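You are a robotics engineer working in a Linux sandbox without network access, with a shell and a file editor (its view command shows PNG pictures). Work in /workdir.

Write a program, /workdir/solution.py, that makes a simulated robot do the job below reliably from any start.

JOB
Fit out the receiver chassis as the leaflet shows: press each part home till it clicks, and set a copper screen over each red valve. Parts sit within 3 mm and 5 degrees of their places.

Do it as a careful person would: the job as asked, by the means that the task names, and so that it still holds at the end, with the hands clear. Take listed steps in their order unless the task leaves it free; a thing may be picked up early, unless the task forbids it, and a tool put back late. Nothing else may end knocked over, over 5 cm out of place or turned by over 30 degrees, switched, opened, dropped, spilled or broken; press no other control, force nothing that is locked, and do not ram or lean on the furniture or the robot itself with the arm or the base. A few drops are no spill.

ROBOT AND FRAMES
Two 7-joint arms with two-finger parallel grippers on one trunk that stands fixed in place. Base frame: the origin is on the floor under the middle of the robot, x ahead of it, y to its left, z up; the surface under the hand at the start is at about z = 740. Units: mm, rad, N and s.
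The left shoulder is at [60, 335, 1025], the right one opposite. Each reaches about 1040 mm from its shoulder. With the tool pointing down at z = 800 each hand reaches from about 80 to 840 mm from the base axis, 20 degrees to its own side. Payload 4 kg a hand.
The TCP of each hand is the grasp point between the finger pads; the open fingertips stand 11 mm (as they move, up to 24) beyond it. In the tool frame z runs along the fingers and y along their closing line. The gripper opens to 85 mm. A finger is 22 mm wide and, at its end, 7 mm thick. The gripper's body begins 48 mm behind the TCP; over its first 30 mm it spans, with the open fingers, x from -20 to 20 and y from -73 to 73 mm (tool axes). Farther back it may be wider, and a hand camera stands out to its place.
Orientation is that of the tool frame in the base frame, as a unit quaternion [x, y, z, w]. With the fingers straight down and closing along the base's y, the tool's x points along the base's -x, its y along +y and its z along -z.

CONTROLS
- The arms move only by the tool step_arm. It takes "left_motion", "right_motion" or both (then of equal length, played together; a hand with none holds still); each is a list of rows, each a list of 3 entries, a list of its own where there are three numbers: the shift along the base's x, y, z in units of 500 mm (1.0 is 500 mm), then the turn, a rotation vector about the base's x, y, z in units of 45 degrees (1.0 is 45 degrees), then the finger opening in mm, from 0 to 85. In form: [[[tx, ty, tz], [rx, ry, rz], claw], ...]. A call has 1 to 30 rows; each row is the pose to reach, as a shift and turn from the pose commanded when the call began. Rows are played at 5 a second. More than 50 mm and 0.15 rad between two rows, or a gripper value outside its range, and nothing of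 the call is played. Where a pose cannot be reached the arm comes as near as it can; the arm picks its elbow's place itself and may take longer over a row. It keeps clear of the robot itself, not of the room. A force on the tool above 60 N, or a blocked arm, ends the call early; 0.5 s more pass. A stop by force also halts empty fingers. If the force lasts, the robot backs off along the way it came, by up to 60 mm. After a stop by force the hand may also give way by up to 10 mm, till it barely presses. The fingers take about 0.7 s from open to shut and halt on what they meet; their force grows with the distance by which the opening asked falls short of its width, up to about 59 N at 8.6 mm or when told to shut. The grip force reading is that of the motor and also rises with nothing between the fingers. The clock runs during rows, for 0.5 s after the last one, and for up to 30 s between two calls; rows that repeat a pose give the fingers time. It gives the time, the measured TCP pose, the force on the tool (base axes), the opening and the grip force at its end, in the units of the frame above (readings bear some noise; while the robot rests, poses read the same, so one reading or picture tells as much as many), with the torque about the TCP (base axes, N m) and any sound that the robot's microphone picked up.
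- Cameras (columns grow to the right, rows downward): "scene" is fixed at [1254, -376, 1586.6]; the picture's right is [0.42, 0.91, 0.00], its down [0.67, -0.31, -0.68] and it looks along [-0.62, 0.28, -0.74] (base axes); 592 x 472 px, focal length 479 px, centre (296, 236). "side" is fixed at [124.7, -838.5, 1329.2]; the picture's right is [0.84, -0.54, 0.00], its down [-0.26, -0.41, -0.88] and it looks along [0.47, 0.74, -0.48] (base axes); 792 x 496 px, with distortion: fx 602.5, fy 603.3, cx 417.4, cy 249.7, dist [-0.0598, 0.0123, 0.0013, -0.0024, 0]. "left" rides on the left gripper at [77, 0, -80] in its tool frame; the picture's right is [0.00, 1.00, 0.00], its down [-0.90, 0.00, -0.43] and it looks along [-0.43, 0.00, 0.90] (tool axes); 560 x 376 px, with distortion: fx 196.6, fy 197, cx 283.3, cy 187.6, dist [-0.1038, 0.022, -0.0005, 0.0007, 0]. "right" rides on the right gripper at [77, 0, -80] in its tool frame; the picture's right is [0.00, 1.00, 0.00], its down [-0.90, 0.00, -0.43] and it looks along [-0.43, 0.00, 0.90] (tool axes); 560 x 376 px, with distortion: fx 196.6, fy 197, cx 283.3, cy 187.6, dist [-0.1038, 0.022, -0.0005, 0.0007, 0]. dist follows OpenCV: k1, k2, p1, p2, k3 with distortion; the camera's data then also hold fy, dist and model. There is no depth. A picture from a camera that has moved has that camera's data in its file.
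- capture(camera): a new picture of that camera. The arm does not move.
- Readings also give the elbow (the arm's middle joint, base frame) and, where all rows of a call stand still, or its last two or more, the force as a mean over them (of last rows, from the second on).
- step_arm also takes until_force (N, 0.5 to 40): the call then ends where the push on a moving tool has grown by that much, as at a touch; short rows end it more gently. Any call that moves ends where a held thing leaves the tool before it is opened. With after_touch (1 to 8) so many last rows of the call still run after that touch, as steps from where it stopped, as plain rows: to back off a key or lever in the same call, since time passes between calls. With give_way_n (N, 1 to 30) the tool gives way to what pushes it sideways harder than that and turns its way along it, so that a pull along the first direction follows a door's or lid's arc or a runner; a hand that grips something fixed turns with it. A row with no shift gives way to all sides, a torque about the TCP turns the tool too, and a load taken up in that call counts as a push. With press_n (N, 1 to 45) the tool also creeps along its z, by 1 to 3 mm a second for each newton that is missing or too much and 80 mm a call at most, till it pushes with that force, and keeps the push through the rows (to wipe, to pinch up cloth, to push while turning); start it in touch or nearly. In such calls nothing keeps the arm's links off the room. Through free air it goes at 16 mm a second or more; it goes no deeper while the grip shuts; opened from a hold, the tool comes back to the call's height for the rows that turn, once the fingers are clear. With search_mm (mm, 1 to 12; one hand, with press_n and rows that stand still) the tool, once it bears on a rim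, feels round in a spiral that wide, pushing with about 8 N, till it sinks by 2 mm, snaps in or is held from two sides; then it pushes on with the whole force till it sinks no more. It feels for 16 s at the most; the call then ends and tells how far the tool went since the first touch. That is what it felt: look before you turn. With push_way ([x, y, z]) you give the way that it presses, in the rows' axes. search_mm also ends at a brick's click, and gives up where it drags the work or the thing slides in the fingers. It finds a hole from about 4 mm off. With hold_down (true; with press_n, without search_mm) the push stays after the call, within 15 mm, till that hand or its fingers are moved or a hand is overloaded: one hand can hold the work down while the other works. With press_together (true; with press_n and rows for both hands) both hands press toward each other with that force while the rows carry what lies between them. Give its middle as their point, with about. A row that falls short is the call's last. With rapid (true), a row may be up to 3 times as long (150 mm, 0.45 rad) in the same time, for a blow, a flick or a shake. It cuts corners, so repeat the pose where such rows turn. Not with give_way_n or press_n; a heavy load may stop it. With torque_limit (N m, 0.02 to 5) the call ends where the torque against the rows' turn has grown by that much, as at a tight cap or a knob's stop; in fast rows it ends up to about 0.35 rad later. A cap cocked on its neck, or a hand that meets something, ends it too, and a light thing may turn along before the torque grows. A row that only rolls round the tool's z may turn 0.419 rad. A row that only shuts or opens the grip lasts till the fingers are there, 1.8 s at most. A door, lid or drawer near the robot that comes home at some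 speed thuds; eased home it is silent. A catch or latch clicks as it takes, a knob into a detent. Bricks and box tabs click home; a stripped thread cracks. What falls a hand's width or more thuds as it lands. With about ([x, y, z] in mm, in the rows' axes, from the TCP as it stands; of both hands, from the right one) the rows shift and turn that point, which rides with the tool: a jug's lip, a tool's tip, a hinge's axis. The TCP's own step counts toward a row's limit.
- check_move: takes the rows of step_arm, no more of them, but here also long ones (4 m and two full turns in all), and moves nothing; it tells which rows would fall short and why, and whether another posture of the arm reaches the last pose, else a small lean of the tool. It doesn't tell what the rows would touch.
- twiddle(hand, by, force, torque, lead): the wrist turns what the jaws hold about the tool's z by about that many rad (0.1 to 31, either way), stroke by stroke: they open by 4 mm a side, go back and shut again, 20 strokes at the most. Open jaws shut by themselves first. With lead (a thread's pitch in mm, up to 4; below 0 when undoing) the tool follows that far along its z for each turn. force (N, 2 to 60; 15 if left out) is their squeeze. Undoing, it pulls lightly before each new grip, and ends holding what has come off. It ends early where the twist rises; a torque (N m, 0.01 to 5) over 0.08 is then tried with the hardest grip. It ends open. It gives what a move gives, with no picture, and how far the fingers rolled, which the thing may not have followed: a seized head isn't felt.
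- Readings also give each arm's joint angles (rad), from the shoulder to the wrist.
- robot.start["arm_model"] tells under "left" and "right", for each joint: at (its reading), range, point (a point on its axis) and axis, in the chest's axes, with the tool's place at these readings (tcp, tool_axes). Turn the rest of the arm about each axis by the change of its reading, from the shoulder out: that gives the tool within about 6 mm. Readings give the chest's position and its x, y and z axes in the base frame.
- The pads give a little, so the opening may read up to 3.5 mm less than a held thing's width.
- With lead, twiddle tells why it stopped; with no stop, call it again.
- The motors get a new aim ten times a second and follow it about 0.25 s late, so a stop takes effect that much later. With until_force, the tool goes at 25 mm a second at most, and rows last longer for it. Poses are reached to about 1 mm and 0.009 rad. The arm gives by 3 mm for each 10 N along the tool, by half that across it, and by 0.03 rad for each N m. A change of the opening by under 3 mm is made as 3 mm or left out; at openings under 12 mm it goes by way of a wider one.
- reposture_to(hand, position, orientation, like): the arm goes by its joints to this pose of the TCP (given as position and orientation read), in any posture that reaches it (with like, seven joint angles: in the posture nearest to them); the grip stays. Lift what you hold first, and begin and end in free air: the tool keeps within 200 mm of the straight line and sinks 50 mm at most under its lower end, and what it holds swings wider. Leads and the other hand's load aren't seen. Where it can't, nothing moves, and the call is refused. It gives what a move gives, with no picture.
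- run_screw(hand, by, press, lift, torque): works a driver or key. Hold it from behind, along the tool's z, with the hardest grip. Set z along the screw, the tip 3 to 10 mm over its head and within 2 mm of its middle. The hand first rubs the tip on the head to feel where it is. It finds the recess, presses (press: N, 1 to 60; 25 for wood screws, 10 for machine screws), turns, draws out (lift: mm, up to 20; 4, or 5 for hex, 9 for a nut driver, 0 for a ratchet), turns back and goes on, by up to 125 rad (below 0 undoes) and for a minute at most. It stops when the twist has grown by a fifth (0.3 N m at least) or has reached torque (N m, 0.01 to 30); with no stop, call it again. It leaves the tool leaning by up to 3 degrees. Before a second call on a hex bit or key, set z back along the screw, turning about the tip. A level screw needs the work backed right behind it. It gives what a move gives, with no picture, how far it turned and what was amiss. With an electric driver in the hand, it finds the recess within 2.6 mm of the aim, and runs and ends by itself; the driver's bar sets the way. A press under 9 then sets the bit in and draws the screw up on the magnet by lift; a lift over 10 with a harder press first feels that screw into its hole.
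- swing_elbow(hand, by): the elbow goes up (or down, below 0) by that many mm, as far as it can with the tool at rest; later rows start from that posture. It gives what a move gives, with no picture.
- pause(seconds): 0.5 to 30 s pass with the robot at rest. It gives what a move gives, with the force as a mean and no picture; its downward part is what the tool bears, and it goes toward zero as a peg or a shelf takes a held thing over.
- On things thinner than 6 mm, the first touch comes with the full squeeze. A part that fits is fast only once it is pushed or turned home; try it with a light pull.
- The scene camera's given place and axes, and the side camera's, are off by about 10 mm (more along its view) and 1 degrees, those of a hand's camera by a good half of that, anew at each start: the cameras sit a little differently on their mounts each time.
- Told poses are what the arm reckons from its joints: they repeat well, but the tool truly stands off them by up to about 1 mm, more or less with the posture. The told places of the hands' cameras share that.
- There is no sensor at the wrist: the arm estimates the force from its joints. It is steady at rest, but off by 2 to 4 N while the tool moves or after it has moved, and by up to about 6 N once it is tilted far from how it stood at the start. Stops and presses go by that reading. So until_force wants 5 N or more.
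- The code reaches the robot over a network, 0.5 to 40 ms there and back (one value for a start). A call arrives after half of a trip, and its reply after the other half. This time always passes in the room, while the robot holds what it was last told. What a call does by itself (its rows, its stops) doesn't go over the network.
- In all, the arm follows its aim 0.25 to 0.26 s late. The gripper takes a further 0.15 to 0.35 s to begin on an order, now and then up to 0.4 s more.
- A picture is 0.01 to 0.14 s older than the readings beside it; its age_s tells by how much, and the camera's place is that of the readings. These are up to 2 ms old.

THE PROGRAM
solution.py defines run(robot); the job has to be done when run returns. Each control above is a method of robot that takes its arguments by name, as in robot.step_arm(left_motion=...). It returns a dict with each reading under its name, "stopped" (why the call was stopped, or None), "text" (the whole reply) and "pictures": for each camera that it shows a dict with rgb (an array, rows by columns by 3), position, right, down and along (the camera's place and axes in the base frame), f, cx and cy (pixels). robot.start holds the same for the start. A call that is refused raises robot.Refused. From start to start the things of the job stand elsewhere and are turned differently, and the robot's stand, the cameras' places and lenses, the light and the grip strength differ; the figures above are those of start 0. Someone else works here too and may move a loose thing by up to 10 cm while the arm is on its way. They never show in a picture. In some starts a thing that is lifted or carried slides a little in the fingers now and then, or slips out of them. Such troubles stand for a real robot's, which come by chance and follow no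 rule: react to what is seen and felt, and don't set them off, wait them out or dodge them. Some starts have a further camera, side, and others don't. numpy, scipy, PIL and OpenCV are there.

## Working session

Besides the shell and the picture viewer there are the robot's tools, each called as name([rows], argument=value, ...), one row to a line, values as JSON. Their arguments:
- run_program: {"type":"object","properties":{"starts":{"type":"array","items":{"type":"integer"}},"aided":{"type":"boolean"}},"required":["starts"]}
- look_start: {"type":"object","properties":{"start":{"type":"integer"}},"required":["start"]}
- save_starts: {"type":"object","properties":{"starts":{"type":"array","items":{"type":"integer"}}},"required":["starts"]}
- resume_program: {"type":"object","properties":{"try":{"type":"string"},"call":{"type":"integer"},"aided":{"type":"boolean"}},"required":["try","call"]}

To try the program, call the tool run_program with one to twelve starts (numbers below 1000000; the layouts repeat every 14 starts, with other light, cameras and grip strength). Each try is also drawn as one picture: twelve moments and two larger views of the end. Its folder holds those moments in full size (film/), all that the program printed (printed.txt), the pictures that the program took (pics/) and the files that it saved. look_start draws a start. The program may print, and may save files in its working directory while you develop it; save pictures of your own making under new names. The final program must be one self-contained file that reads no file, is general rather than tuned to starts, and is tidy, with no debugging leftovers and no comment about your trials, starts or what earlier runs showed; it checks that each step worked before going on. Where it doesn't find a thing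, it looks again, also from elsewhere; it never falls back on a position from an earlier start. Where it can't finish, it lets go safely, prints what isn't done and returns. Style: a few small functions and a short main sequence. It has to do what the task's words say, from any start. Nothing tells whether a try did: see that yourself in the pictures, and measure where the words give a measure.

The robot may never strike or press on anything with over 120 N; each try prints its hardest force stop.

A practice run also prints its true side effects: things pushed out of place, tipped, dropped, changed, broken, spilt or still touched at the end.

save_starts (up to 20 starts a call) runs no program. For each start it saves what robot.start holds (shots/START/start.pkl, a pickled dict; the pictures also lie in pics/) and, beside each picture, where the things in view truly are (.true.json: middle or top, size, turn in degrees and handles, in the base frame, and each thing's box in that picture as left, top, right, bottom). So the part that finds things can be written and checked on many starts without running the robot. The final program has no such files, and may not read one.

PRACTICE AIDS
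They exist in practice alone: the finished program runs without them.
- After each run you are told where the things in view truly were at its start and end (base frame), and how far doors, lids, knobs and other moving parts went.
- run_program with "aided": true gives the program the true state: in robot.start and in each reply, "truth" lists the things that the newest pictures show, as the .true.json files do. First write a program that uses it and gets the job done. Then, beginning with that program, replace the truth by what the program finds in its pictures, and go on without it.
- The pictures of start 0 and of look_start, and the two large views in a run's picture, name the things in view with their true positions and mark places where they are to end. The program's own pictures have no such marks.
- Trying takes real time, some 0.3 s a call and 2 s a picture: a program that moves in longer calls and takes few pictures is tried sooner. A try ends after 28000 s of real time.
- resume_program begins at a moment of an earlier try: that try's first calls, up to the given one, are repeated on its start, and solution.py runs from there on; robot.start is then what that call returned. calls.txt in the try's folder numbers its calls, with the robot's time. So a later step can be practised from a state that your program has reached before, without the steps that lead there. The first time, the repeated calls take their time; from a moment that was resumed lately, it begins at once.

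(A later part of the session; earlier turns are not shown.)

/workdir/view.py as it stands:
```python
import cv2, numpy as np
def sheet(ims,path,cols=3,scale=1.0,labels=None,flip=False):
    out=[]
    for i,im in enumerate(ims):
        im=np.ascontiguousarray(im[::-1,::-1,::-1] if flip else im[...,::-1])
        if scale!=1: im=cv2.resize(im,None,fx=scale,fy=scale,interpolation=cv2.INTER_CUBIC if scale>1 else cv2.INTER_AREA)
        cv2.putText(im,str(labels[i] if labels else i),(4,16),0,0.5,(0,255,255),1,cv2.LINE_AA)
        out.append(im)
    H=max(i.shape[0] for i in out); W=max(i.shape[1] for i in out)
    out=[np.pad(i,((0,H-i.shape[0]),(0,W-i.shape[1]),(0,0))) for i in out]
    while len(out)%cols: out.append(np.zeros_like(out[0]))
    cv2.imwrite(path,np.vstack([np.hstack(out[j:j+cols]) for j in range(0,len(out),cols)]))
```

View /workdir/tmp/a.png

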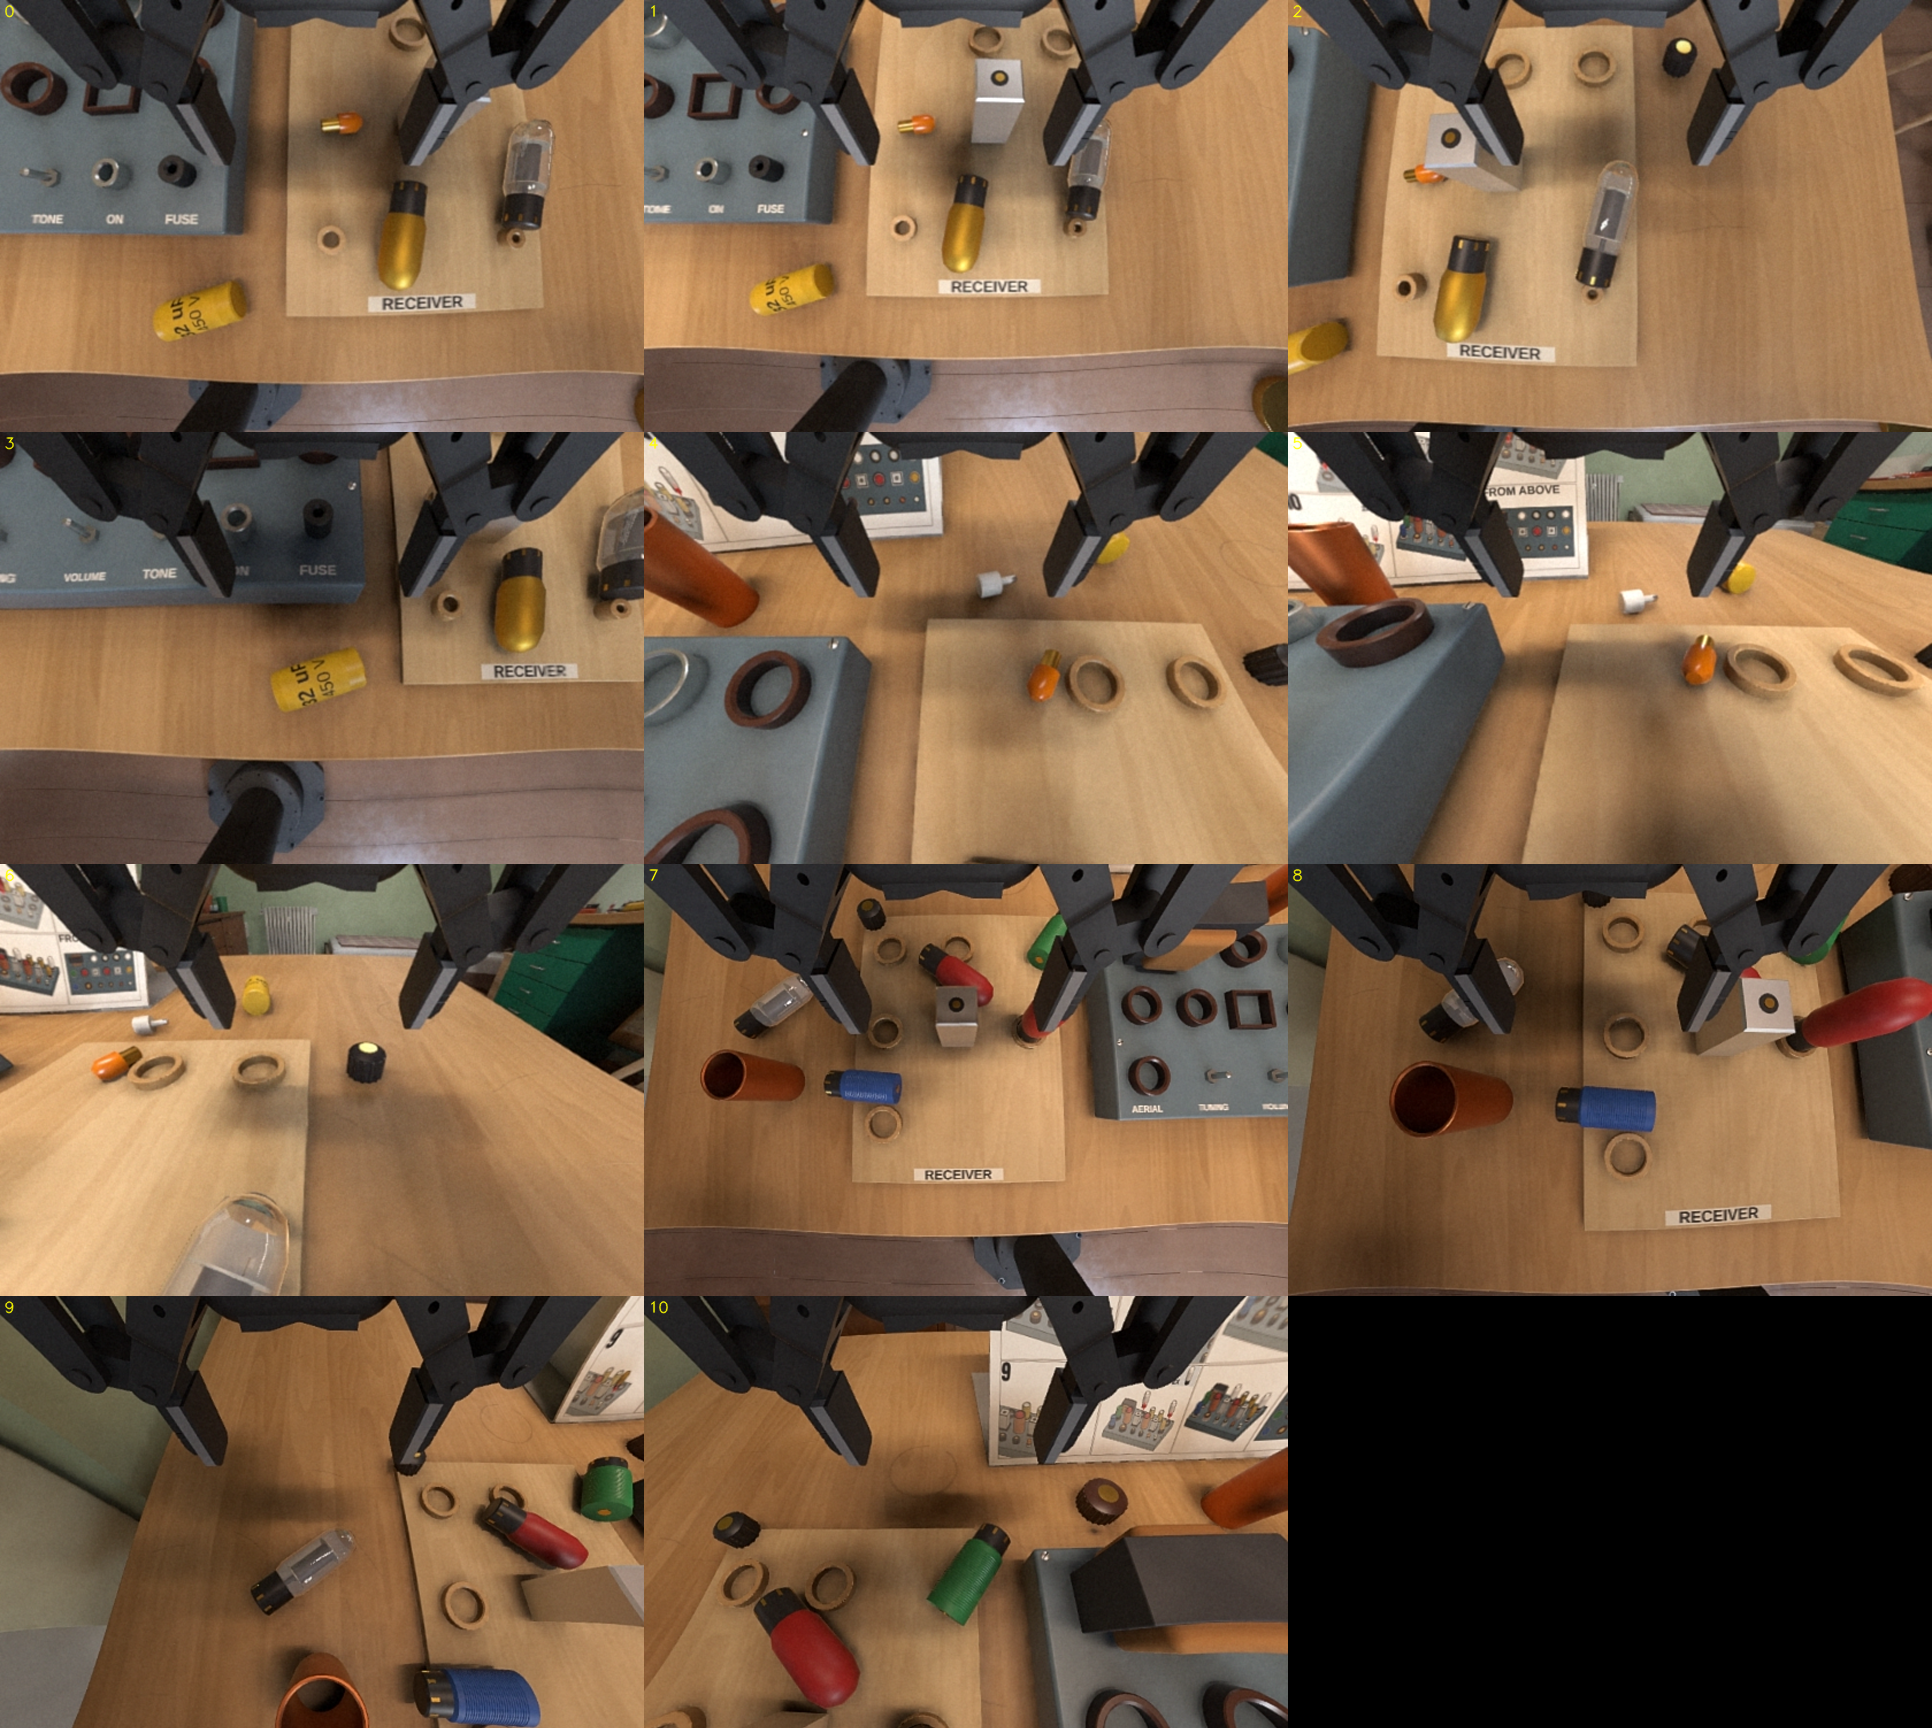

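View /workdir/tmp/b.png

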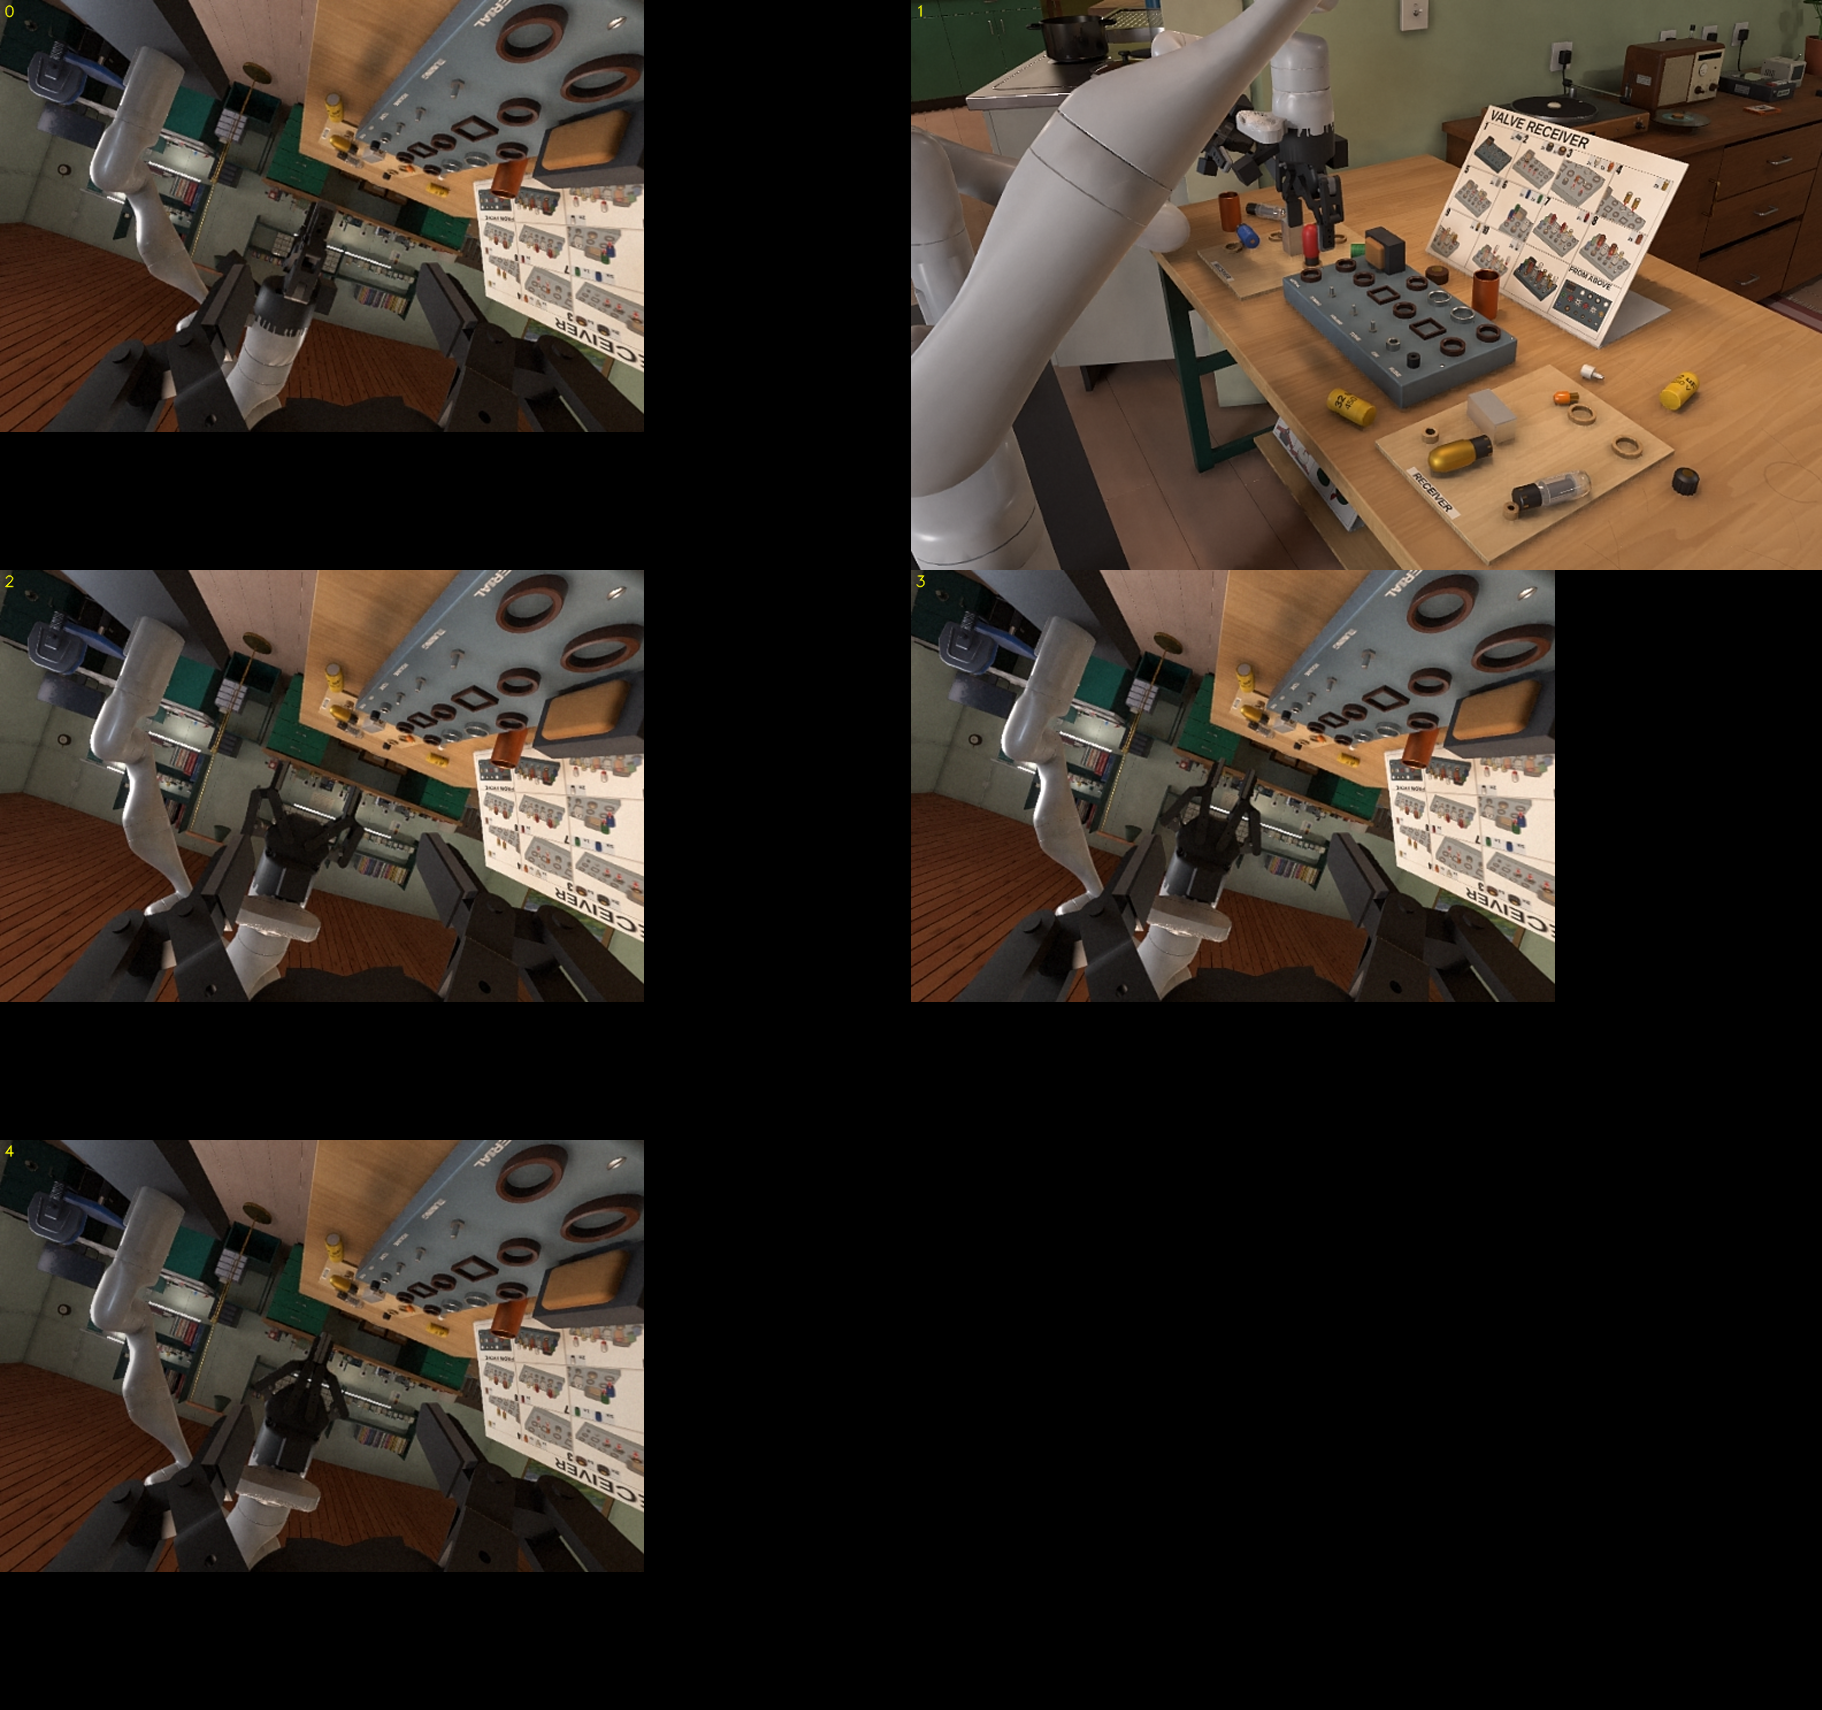

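```bash
cd /workdir; cat > cam0.py <<'E'
import numpy as np, cv2
from scipy.spatial.transform import Rotation as Rot
class View:
    def __init__(s,pic,corr=np.zeros(6)):
        s.pic=pic; s.rgb=pic['rgb']
        R=np.array([pic['right'],pic['down'],pic['along']]).T
        s.R0=Rot.from_matrix(R).as_matrix(); s.p0=np.array(pic['position'],float)
        s.f=np.array([pic['f'],pic.get('fy',pic['f'])]); s.c=np.array([pic['cx'],pic['cy']]); s.d=np.array(pic.get('dist',np.zeros(5)))
        s.set(corr)
    def set(s,corr):
        s.p=s.p0+s.R0@corr[:3]; s.R=s.R0@Rot.from_rotvec(corr[3:6]).as_matrix()
    def proj(s,P):
        q=(np.asarray(P,float)-s.p)@s.R
        z=np.maximum(q[...,2],1e-3); x=q[...,0]/z; y=q[...,1]/z
        r2=x*x+y*y; k1,k2,p1,p2,k3=s.d
        g=1+r2*(k1+r2*(k2+r2*k3))
        return np.stack([x*g+2*p1*x*y+p2*(r2+2*x*x), y*g+p1*(r2+2*y*y)+2*p2*x*y],-1)*s.f+s.c
    def ray(s,uv):
        K=np.array([[s.f[0],0,s.c[0]],[0,s.f[1],s.c[1]],[0,0,1]])
        n=cv2.undistortPointsIter(np.asarray(uv,float).reshape(-1,1,2),K,s.d,None,None,(3,30,1e-9)).reshape(-1,2)
        return np.c_[n,np.ones(len(n))]@s.R.T
    def hit(s,uv,z):
        d=s.ray(uv); return s.p+d*((z-s.p[2])/d[:,2])[:,None]
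    def ortho(s,x0,x1,y0,y1,z,res):
        X,Y=np.meshgrid(np.arange(x1,x0,-res),np.arange(y1,y0,-res),indexing='ij')
        uv=s.proj(np.stack([X,Y,np.full_like(X,z,dtype=float)],-1)).astype(np.float32)
        return cv2.remap(s.rgb,uv[...,0],uv[...,1],cv2.INTER_CUBIC)
E
python3 - <<'E'
import pickle, cv2, numpy as np
from view import sheet
from cam0 import *
L=pickle.load(open('runs/004_start0/log.pkl','rb'))
C=[r for r in L if r['tag']=='cal']
ims=[]
for i in (0,1,2,4,10,14):
    v=View(C[i]['pic']); im=v.ortho(510,750,-210,210,775,0.5)
    for x in range(520,750,20): cv2.line(im,(0,int((750-x)*2)),(8,int((750-x)*2)),(255,255,0)); cv2.putText(im,str(x),(10,int((750-x)*2)+4),0,0.4,(255,255,0))
    for y in range(-200,210,20): cv2.line(im,(int((210-y)*2),470),(int((210-y)*2),480),(255,255,0)); cv2.putText(im,str(y),(int((210-y)*2)-12,466),0,0.35,(255,255,0))
    ims.append(im)
sheet(ims,'tmp/a.png',2)
E
```

```text
(no output)
```

View /workdir/tmp/a.png

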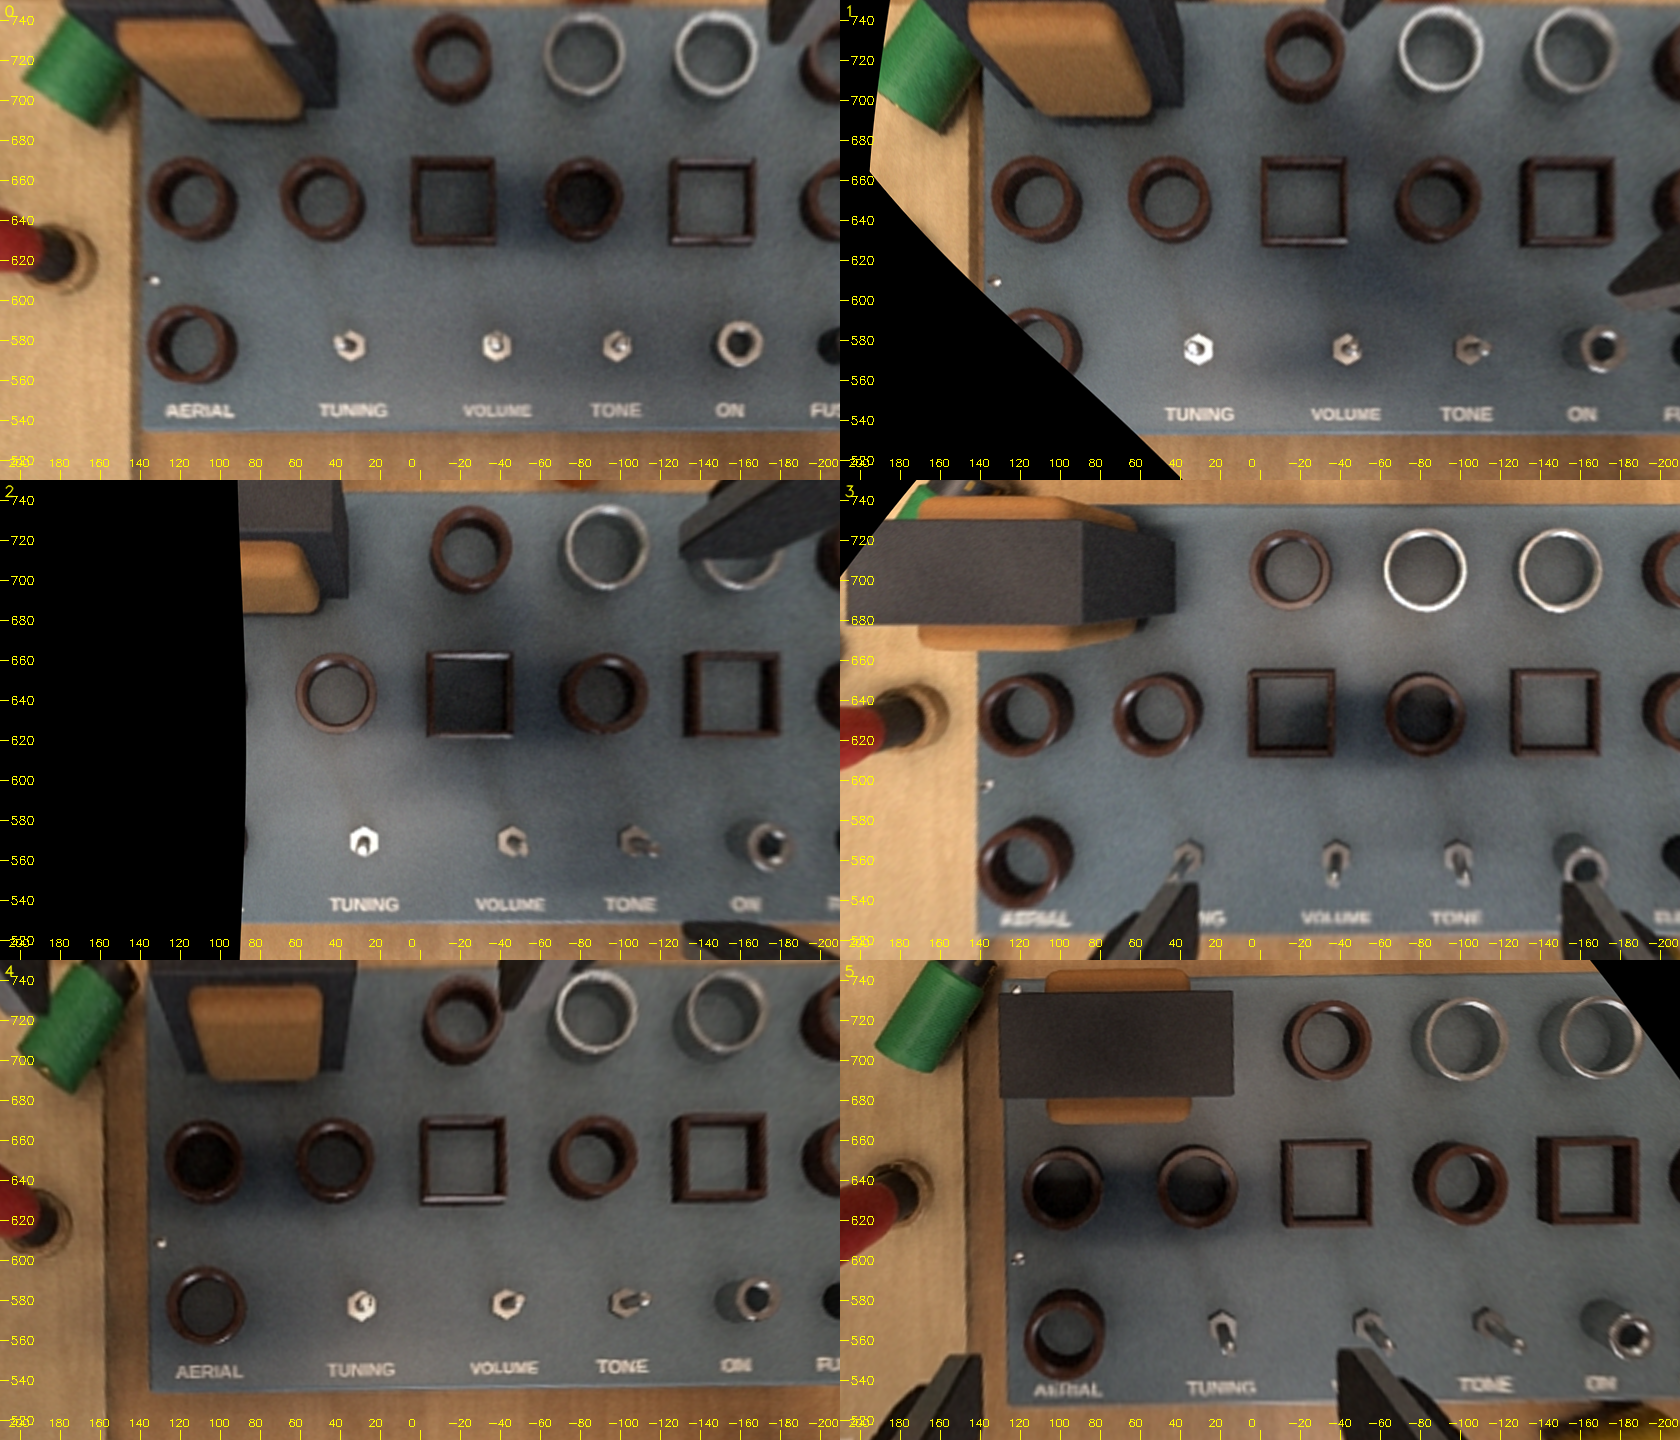

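```bash
cd /workdir; cat > fit0.py <<'E'
import pickle, cv2, numpy as np
from view import sheet
from cam0 import *
from scipy.optimize import least_squares
from scipy.ndimage import map_coordinates, gaussian_filter
L=pickle.load(open('runs/004_start0/log.pkl','rb'))
C=[r for r in L if r['tag']=='cal']
V=[View(r['pic']) for r in C]; H=[0 if r['hand']=='right' else 1 for r in C]
# sockets: x,y,kind
S=np.array([[0,160],[0,96],[0,-32],[0,-160],[70,32],[70,-160],[-70,160],[0,32],[0,-96],[70,-32],[70,-96]],float)
kind=[0]*7+[1]*2+[2]*2
th=np.arange(24)/24*2*np.pi+0.1
def edges(S,dims,pose,campos,sel=None):
    # dims: ro,ri,h (x3 kinds)
    c,s=np.cos(pose[2]),np.sin(pose[2]); R=np.array([[c,-s,0],[s,c,0],[0,0,1]]); o=np.array([pose[0],pose[1],pose[3]])
    cam=(campos-o)@R
    P=[];N=[];
    for (x,y),k in zip(S,kind):
        ro,ri,h=dims[k]
        if k==2: continue
        if k==1:
            t=np.linspace(-0.7,0.7,6)
            n=np.repeat([[1,0],[0,1],[-1,0],[0,-1]],6,0).astype(float); d=n+np.tile(t,4)[:,None]*np.c_[-n[:,1],n[:,0]]
        else: n=d=np.c_[np.cos(th),np.sin(th)]
        for r,sg in((ro,1),(ri,-1)):
            p=np.array([x,y])+r*d; m=sg*n
            facing=((cam[:2]-p)*m).sum(1)>0
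            P.append(np.c_[p,np.where(facing,0,h)]); N.append(np.c_[m,0*m[:,0]])
    P=np.vstack(P);N=np.vstack(N)
    return P@R.T+o,N@R.T
def feat(v):
    f=v.rgb.astype(np.float32); return f[...,2]+f[...,1]*0.5-1.0*f[...,0]
for v in V: v.F=gaussian_filter(feat(v),0.5)
def measure(v,P,N,k):
    uv=v.proj(P); T=np.cross(N,[0,0,1]); t=v.proj(P+0.1*T)-uv; n=np.c_[-t[:,1],t[:,0]]; n/=np.linalg.norm(n,axis=1)[:,None]
    n*=np.sign(((v.proj(P+0.1*N)-uv)*n).sum(1))[:,None]
    s=np.arange(-k-1,k+1.01,0.5)
    q=uv[:,None]+s[None,:,None]*n[:,None]
    f=map_coordinates(v.F,[q[...,1],q[...,0]],order=1,cval=np.nan)
    g=f[:,2:]-f[:,:-2]; g=np.nan_to_num(g)
    i=np.clip(g.argmax(1),1,g.shape[1]-2); a=np.arange(len(i))
    g0,g1,g2=g[a,i-1],g[a,i],g[a,i+1]
    d=s[1:-1][i]+0.5*np.clip(0.5*(g0-g2)/np.minimum(g0-2*g1+g2,-1e-6),-1,1)
    ok=(g1>5)&(g1>=g0)&(g1>=g2)
    return uv+d[:,None]*n,n,ok
def unpack(x):
    return x[:12].reshape(2,6)*[1,1,1,.01,.01,.01],x[12:16]*[1,1,.01,1],x[16:22].reshape(2,3),x[22:40].reshape(9,2)
x=np.r_[np.zeros(12),640,-50,0,776,19,14,8,20.5,17,8,np.zeros(18)]
# coarse per-view offsets
offs=[]
for v in V:
    best=None
    for dx in np.arange(-14,15,2.):
        for dy in np.arange(-14,15,2.):
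            P,N=edges(S,[[17,16,8],[19,18,8],[0,0,0]],[640+dx,-50+dy,0,776],v.p)
            P[:,2]=780
            uv=v.proj(P); f=map_coordinates(v.F,[uv[:,1],uv[:,0]],order=1,cval=30)
            sc=np.clip(f,0,40).mean()
            if best is None or sc<best[0]: best=(sc,dx,dy)
    offs.append(best[1:])
print(offs)
def model(x,v,h,off=(0,0)):
    corr,pose,dims,dS=unpack(x); v.set(corr[h]); S2=S.copy(); S2[:9]+=dS
    return edges(S2,list(dims)+[[0,0,0]],pose+[off[0],off[1],0,0],v.p0)
for it,k in enumerate([3,3,2,2,1.5,1.5]):
    M=[measure(v,*model(x,v,h,o if it==0 else(0,0)),k) for v,h,o in zip(V,H,offs)]
    def res(x):
        r=[]
        for v,h,(q,n,ok) in zip(V,H,M):
            P,N=model(x,v,h); r.append(((v.proj(P)-q)*n).sum(1)[ok])
        dS=unpack(x)[3]
        return np.r_[np.concatenate(r),dS.ravel()*(10 if it<2 else 0.1),dS.mean(0)*30,(dS[:,0]*S[:9,1]).mean()]
    x=least_squares(res,x,loss='soft_l1',f_scale=0.4).x
    r=res(x); print(it,len(r),np.median(abs(r)),np.round(x[:22],2))
print(np.round(S[:9]+unpack(x)[3],2))
# per-view residual pose
for v,h,(q,n,ok) in zip(V,H,M):
    P,N=model(x,v,h); c=unpack(x)[0][h]
    def r2(d):
        return ((v.proj(P+d[:3]+np.cross(d[3:]*.01,P-[640,-50,780]))-q)*n).sum(1)[ok]
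    s=least_squares(r2,np.zeros(6),loss='soft_l1',f_scale=0.4); print(h,ok.sum(),np.round(s.x,2),round(np.median(abs(s.fun)),3))
pickle.dump(unpack(x),open('tmp/cal0.pkl','wb'))
ims=[]
for i in (0,2,4,6,10,16):
    v=V[i]; P,N=model(x,v,H[i]); im=cv2.resize(v.rgb,None,fx=3,fy=3,interpolation=cv2.INTER_CUBIC)
    for u in v.proj(P): cv2.circle(im,tuple(np.round((u+.5)*3-.5).astype(int)),1,(0,255,0),-1)
    ims.append(im[150:800,350:1300])
sheet(ims,'tmp/a.png',2)
E
time python3 fit0.py
```

```text
[(np.float64(8.0), np.float64(2.0)), (np.float64(6.0), np.float64(-4.0)), (np.float64(4.0), np.float64(-6.0)), (np.float64(-2.0), np.float64(-4.0)), (np.float64(-4.0), np.float64(2.0)), (np.float64(4.0), np.float64(-6.0)), (np.float64(8.0), np.float64(2.0)), (np.float64(6.0), np.float64(2.0)), (np.float64(6.0), np.float64(-4.0)), (np.float64(6.0), np.float64(2.0)), (np.float64(10.0), np.float64(-2.0)), (np.float64(4.0), np.float64(0.0)), (np.float64(0.0), np.float64(-2.0)), (np.float64(-2.0), np.float64(-8.0)), (np.float64(0.0), np.float64(-12.0)), (np.float64(0.0), np.float64(-2.0)), (np.float64(12.0), np.float64(-4.0)), (np.float64(8.0), np.float64(-4.0)), (np.float64(8.0), np.float64(2.0)), (np.float64(8.0), np.float64(-4.0))]
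0 6560 0.3886292425817101 [ 5.2000e-01 -1.5400e+00  2.0100e+00  3.0000e-02 -2.6000e-01  2.5000e-01
 -3.2800e+00 -5.7000e-01  2.1400e+00 -1.1000e-01 -6.9000e-01  1.4600e+00
  6.4036e+02 -4.9930e+01 -1.5900e+00  7.8561e+02  1.7640e+01  1.3340e+01
  8.8600e+00  1.9320e+01  1.6330e+01  6.3900e+00]
1 6868 0.39565212578771397 [ 5.0000e-01 -1.5700e+00  2.0400e+00 -1.0000e-02 -2.5000e-01  1.4000e-01
 -3.2700e+00 -5.4000e-01  2.0800e+00 -1.5000e-01 -6.7000e-01  1.4500e+00
  6.4033e+02 -4.9850e+01 -1.5200e+00  7.8582e+02  1.7700e+01  1.3370e+01
  8.8400e+00  1.9310e+01  1.6320e+01  6.3700e+00]
2 6744 0.3729814593824383 [ 4.9000e-01 -1.4600e+00  2.0900e+00  3.0000e-02 -2.3000e-01  1.3000e-01
 -3.3100e+00 -5.1000e-01  2.1000e+00 -1.6000e-01 -6.7000e-01  1.4600e+00
  6.4028e+02 -4.9780e+01 -1.5400e+00  7.8604e+02  1.7710e+01  1.3340e+01
  8.8000e+00  1.9340e+01  1.6230e+01  6.2700e+00]
3 6742 0.3769722453276173 [ 4.9000e-01 -1.4600e+00  2.0900e+00  3.0000e-02 -2.3000e-01  1.3000e-01
 -3.3200e+00 -5.2000e-01  2.1100e+00 -1.6000e-01 -6.7000e-01  1.4600e+00
  6.4028e+02 -4.9780e+01 -1.5500e+00  7.8604e+02  1.7710e+01  1.3340e+01
  8.8100e+00  1.9340e+01  1.6220e+01  6.2600e+00]
4 6639 0.36638171868170716 [ 4.9000e-01 -1.4000e+00  2.0500e+00  5.0000e-02 -2.2000e-01  1.3000e-01
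 -3.3500e+00 -5.0000e-01  2.0800e+00 -1.6000e-01 -6.6000e-01  1.4600e+00
  6.4029e+02 -4.9780e+01 -1.5500e+00  7.8610e+02  1.7710e+01  1.3340e+01
  8.8200e+00  1.9350e+01  1.6200e+01  6.2400e+00]
5 6634 0.3676598852670559 [ 5.0000e-01 -1.3900e+00  2.0300e+00  6.0000e-02 -2.2000e-01  1.2000e-01
 -3.3600e+00 -4.8000e-01  2.0600e+00 -1.5000e-01 -6.6000e-01  1.4600e+00
  6.4029e+02 -4.9780e+01 -1.5400e+00  7.8613e+02  1.7710e+01  1.3330e+01
  8.8200e+00  1.9350e+01  1.6200e+01  6.2500e+00]
[[  -0.75  149.2 ]
 [  -0.27   89.6 ]
 [   1.23  -29.74]
 [   2.65 -148.87]
 [  65.03   30.56]
 [  66.85 -147.83]
 [ -67.31  148.42]
 [   0.63   29.91]
 [   1.94  -89.25]]
0 410 [-0.5  -0.13  0.93  0.    0.17  0.16] 0.208
0 380 [-0.43  0.11  0.47  0.08  0.11  0.13] 0.179
0 316 [-0.44 -0.09  0.17  0.12  0.21  0.1 ] 0.199
0 380 [-0.45 -0.29  0.11  0.13  0.56  0.33] 0.226
0 400 [-0.87 -0.16  0.12  0.25  0.21  0.27] 0.229
0 322 [-0.35 -0.   -0.03  0.05  0.26  0.12] 0.174
0 314 [-1.49  0.61 -0.02  0.17  0.13  0.22] 0.2
0 340 [-0.33  0.56  0.31  0.12 -0.05  0.14] 0.241
0 268 [-0.8   0.53  0.86  0.18  0.29  0.27] 0.174
0 318 [ 0.23 -0.64  0.2   0.14  0.03  0.12] 0.244
1 382 [ 0.39 -0.33 -0.21 -0.23  0.11 -0.13] 0.163
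1 328 [ 0.31  0.   -0.38 -0.18 -0.08 -0.05] 0.148
1 249 [ 0.17 -0.09  0.25 -0.5  -0.1  -0.02] 0.192
1 286 [ 0.2  -0.16  0.34 -0.26 -0.27 -0.03] 0.197
1 332 [ 0.54 -0.48 -0.1   0.   -0.13 -0.09] 0.188
1 243 [ 0.2  -0.18  0.19 -0.44 -0.24 -0.09] 0.195
1 340 [ 0.03  0.25 -0.19  0.08  0.12 -0.07] 0.208
1 315 [ 0.71  0.33 -0.27 -0.01  0.21 -0.  ] 0.201
1 347 [ 0.73 -0.17 -0.13 -0.07  0.05 -0.17] 0.191
1 343 [ 0.19 -0.09 -0.05 -0.12 -0.23 -0.02] 0.207
real	0m53.749s
user	0m55.757s
sys	0m1.387s
```

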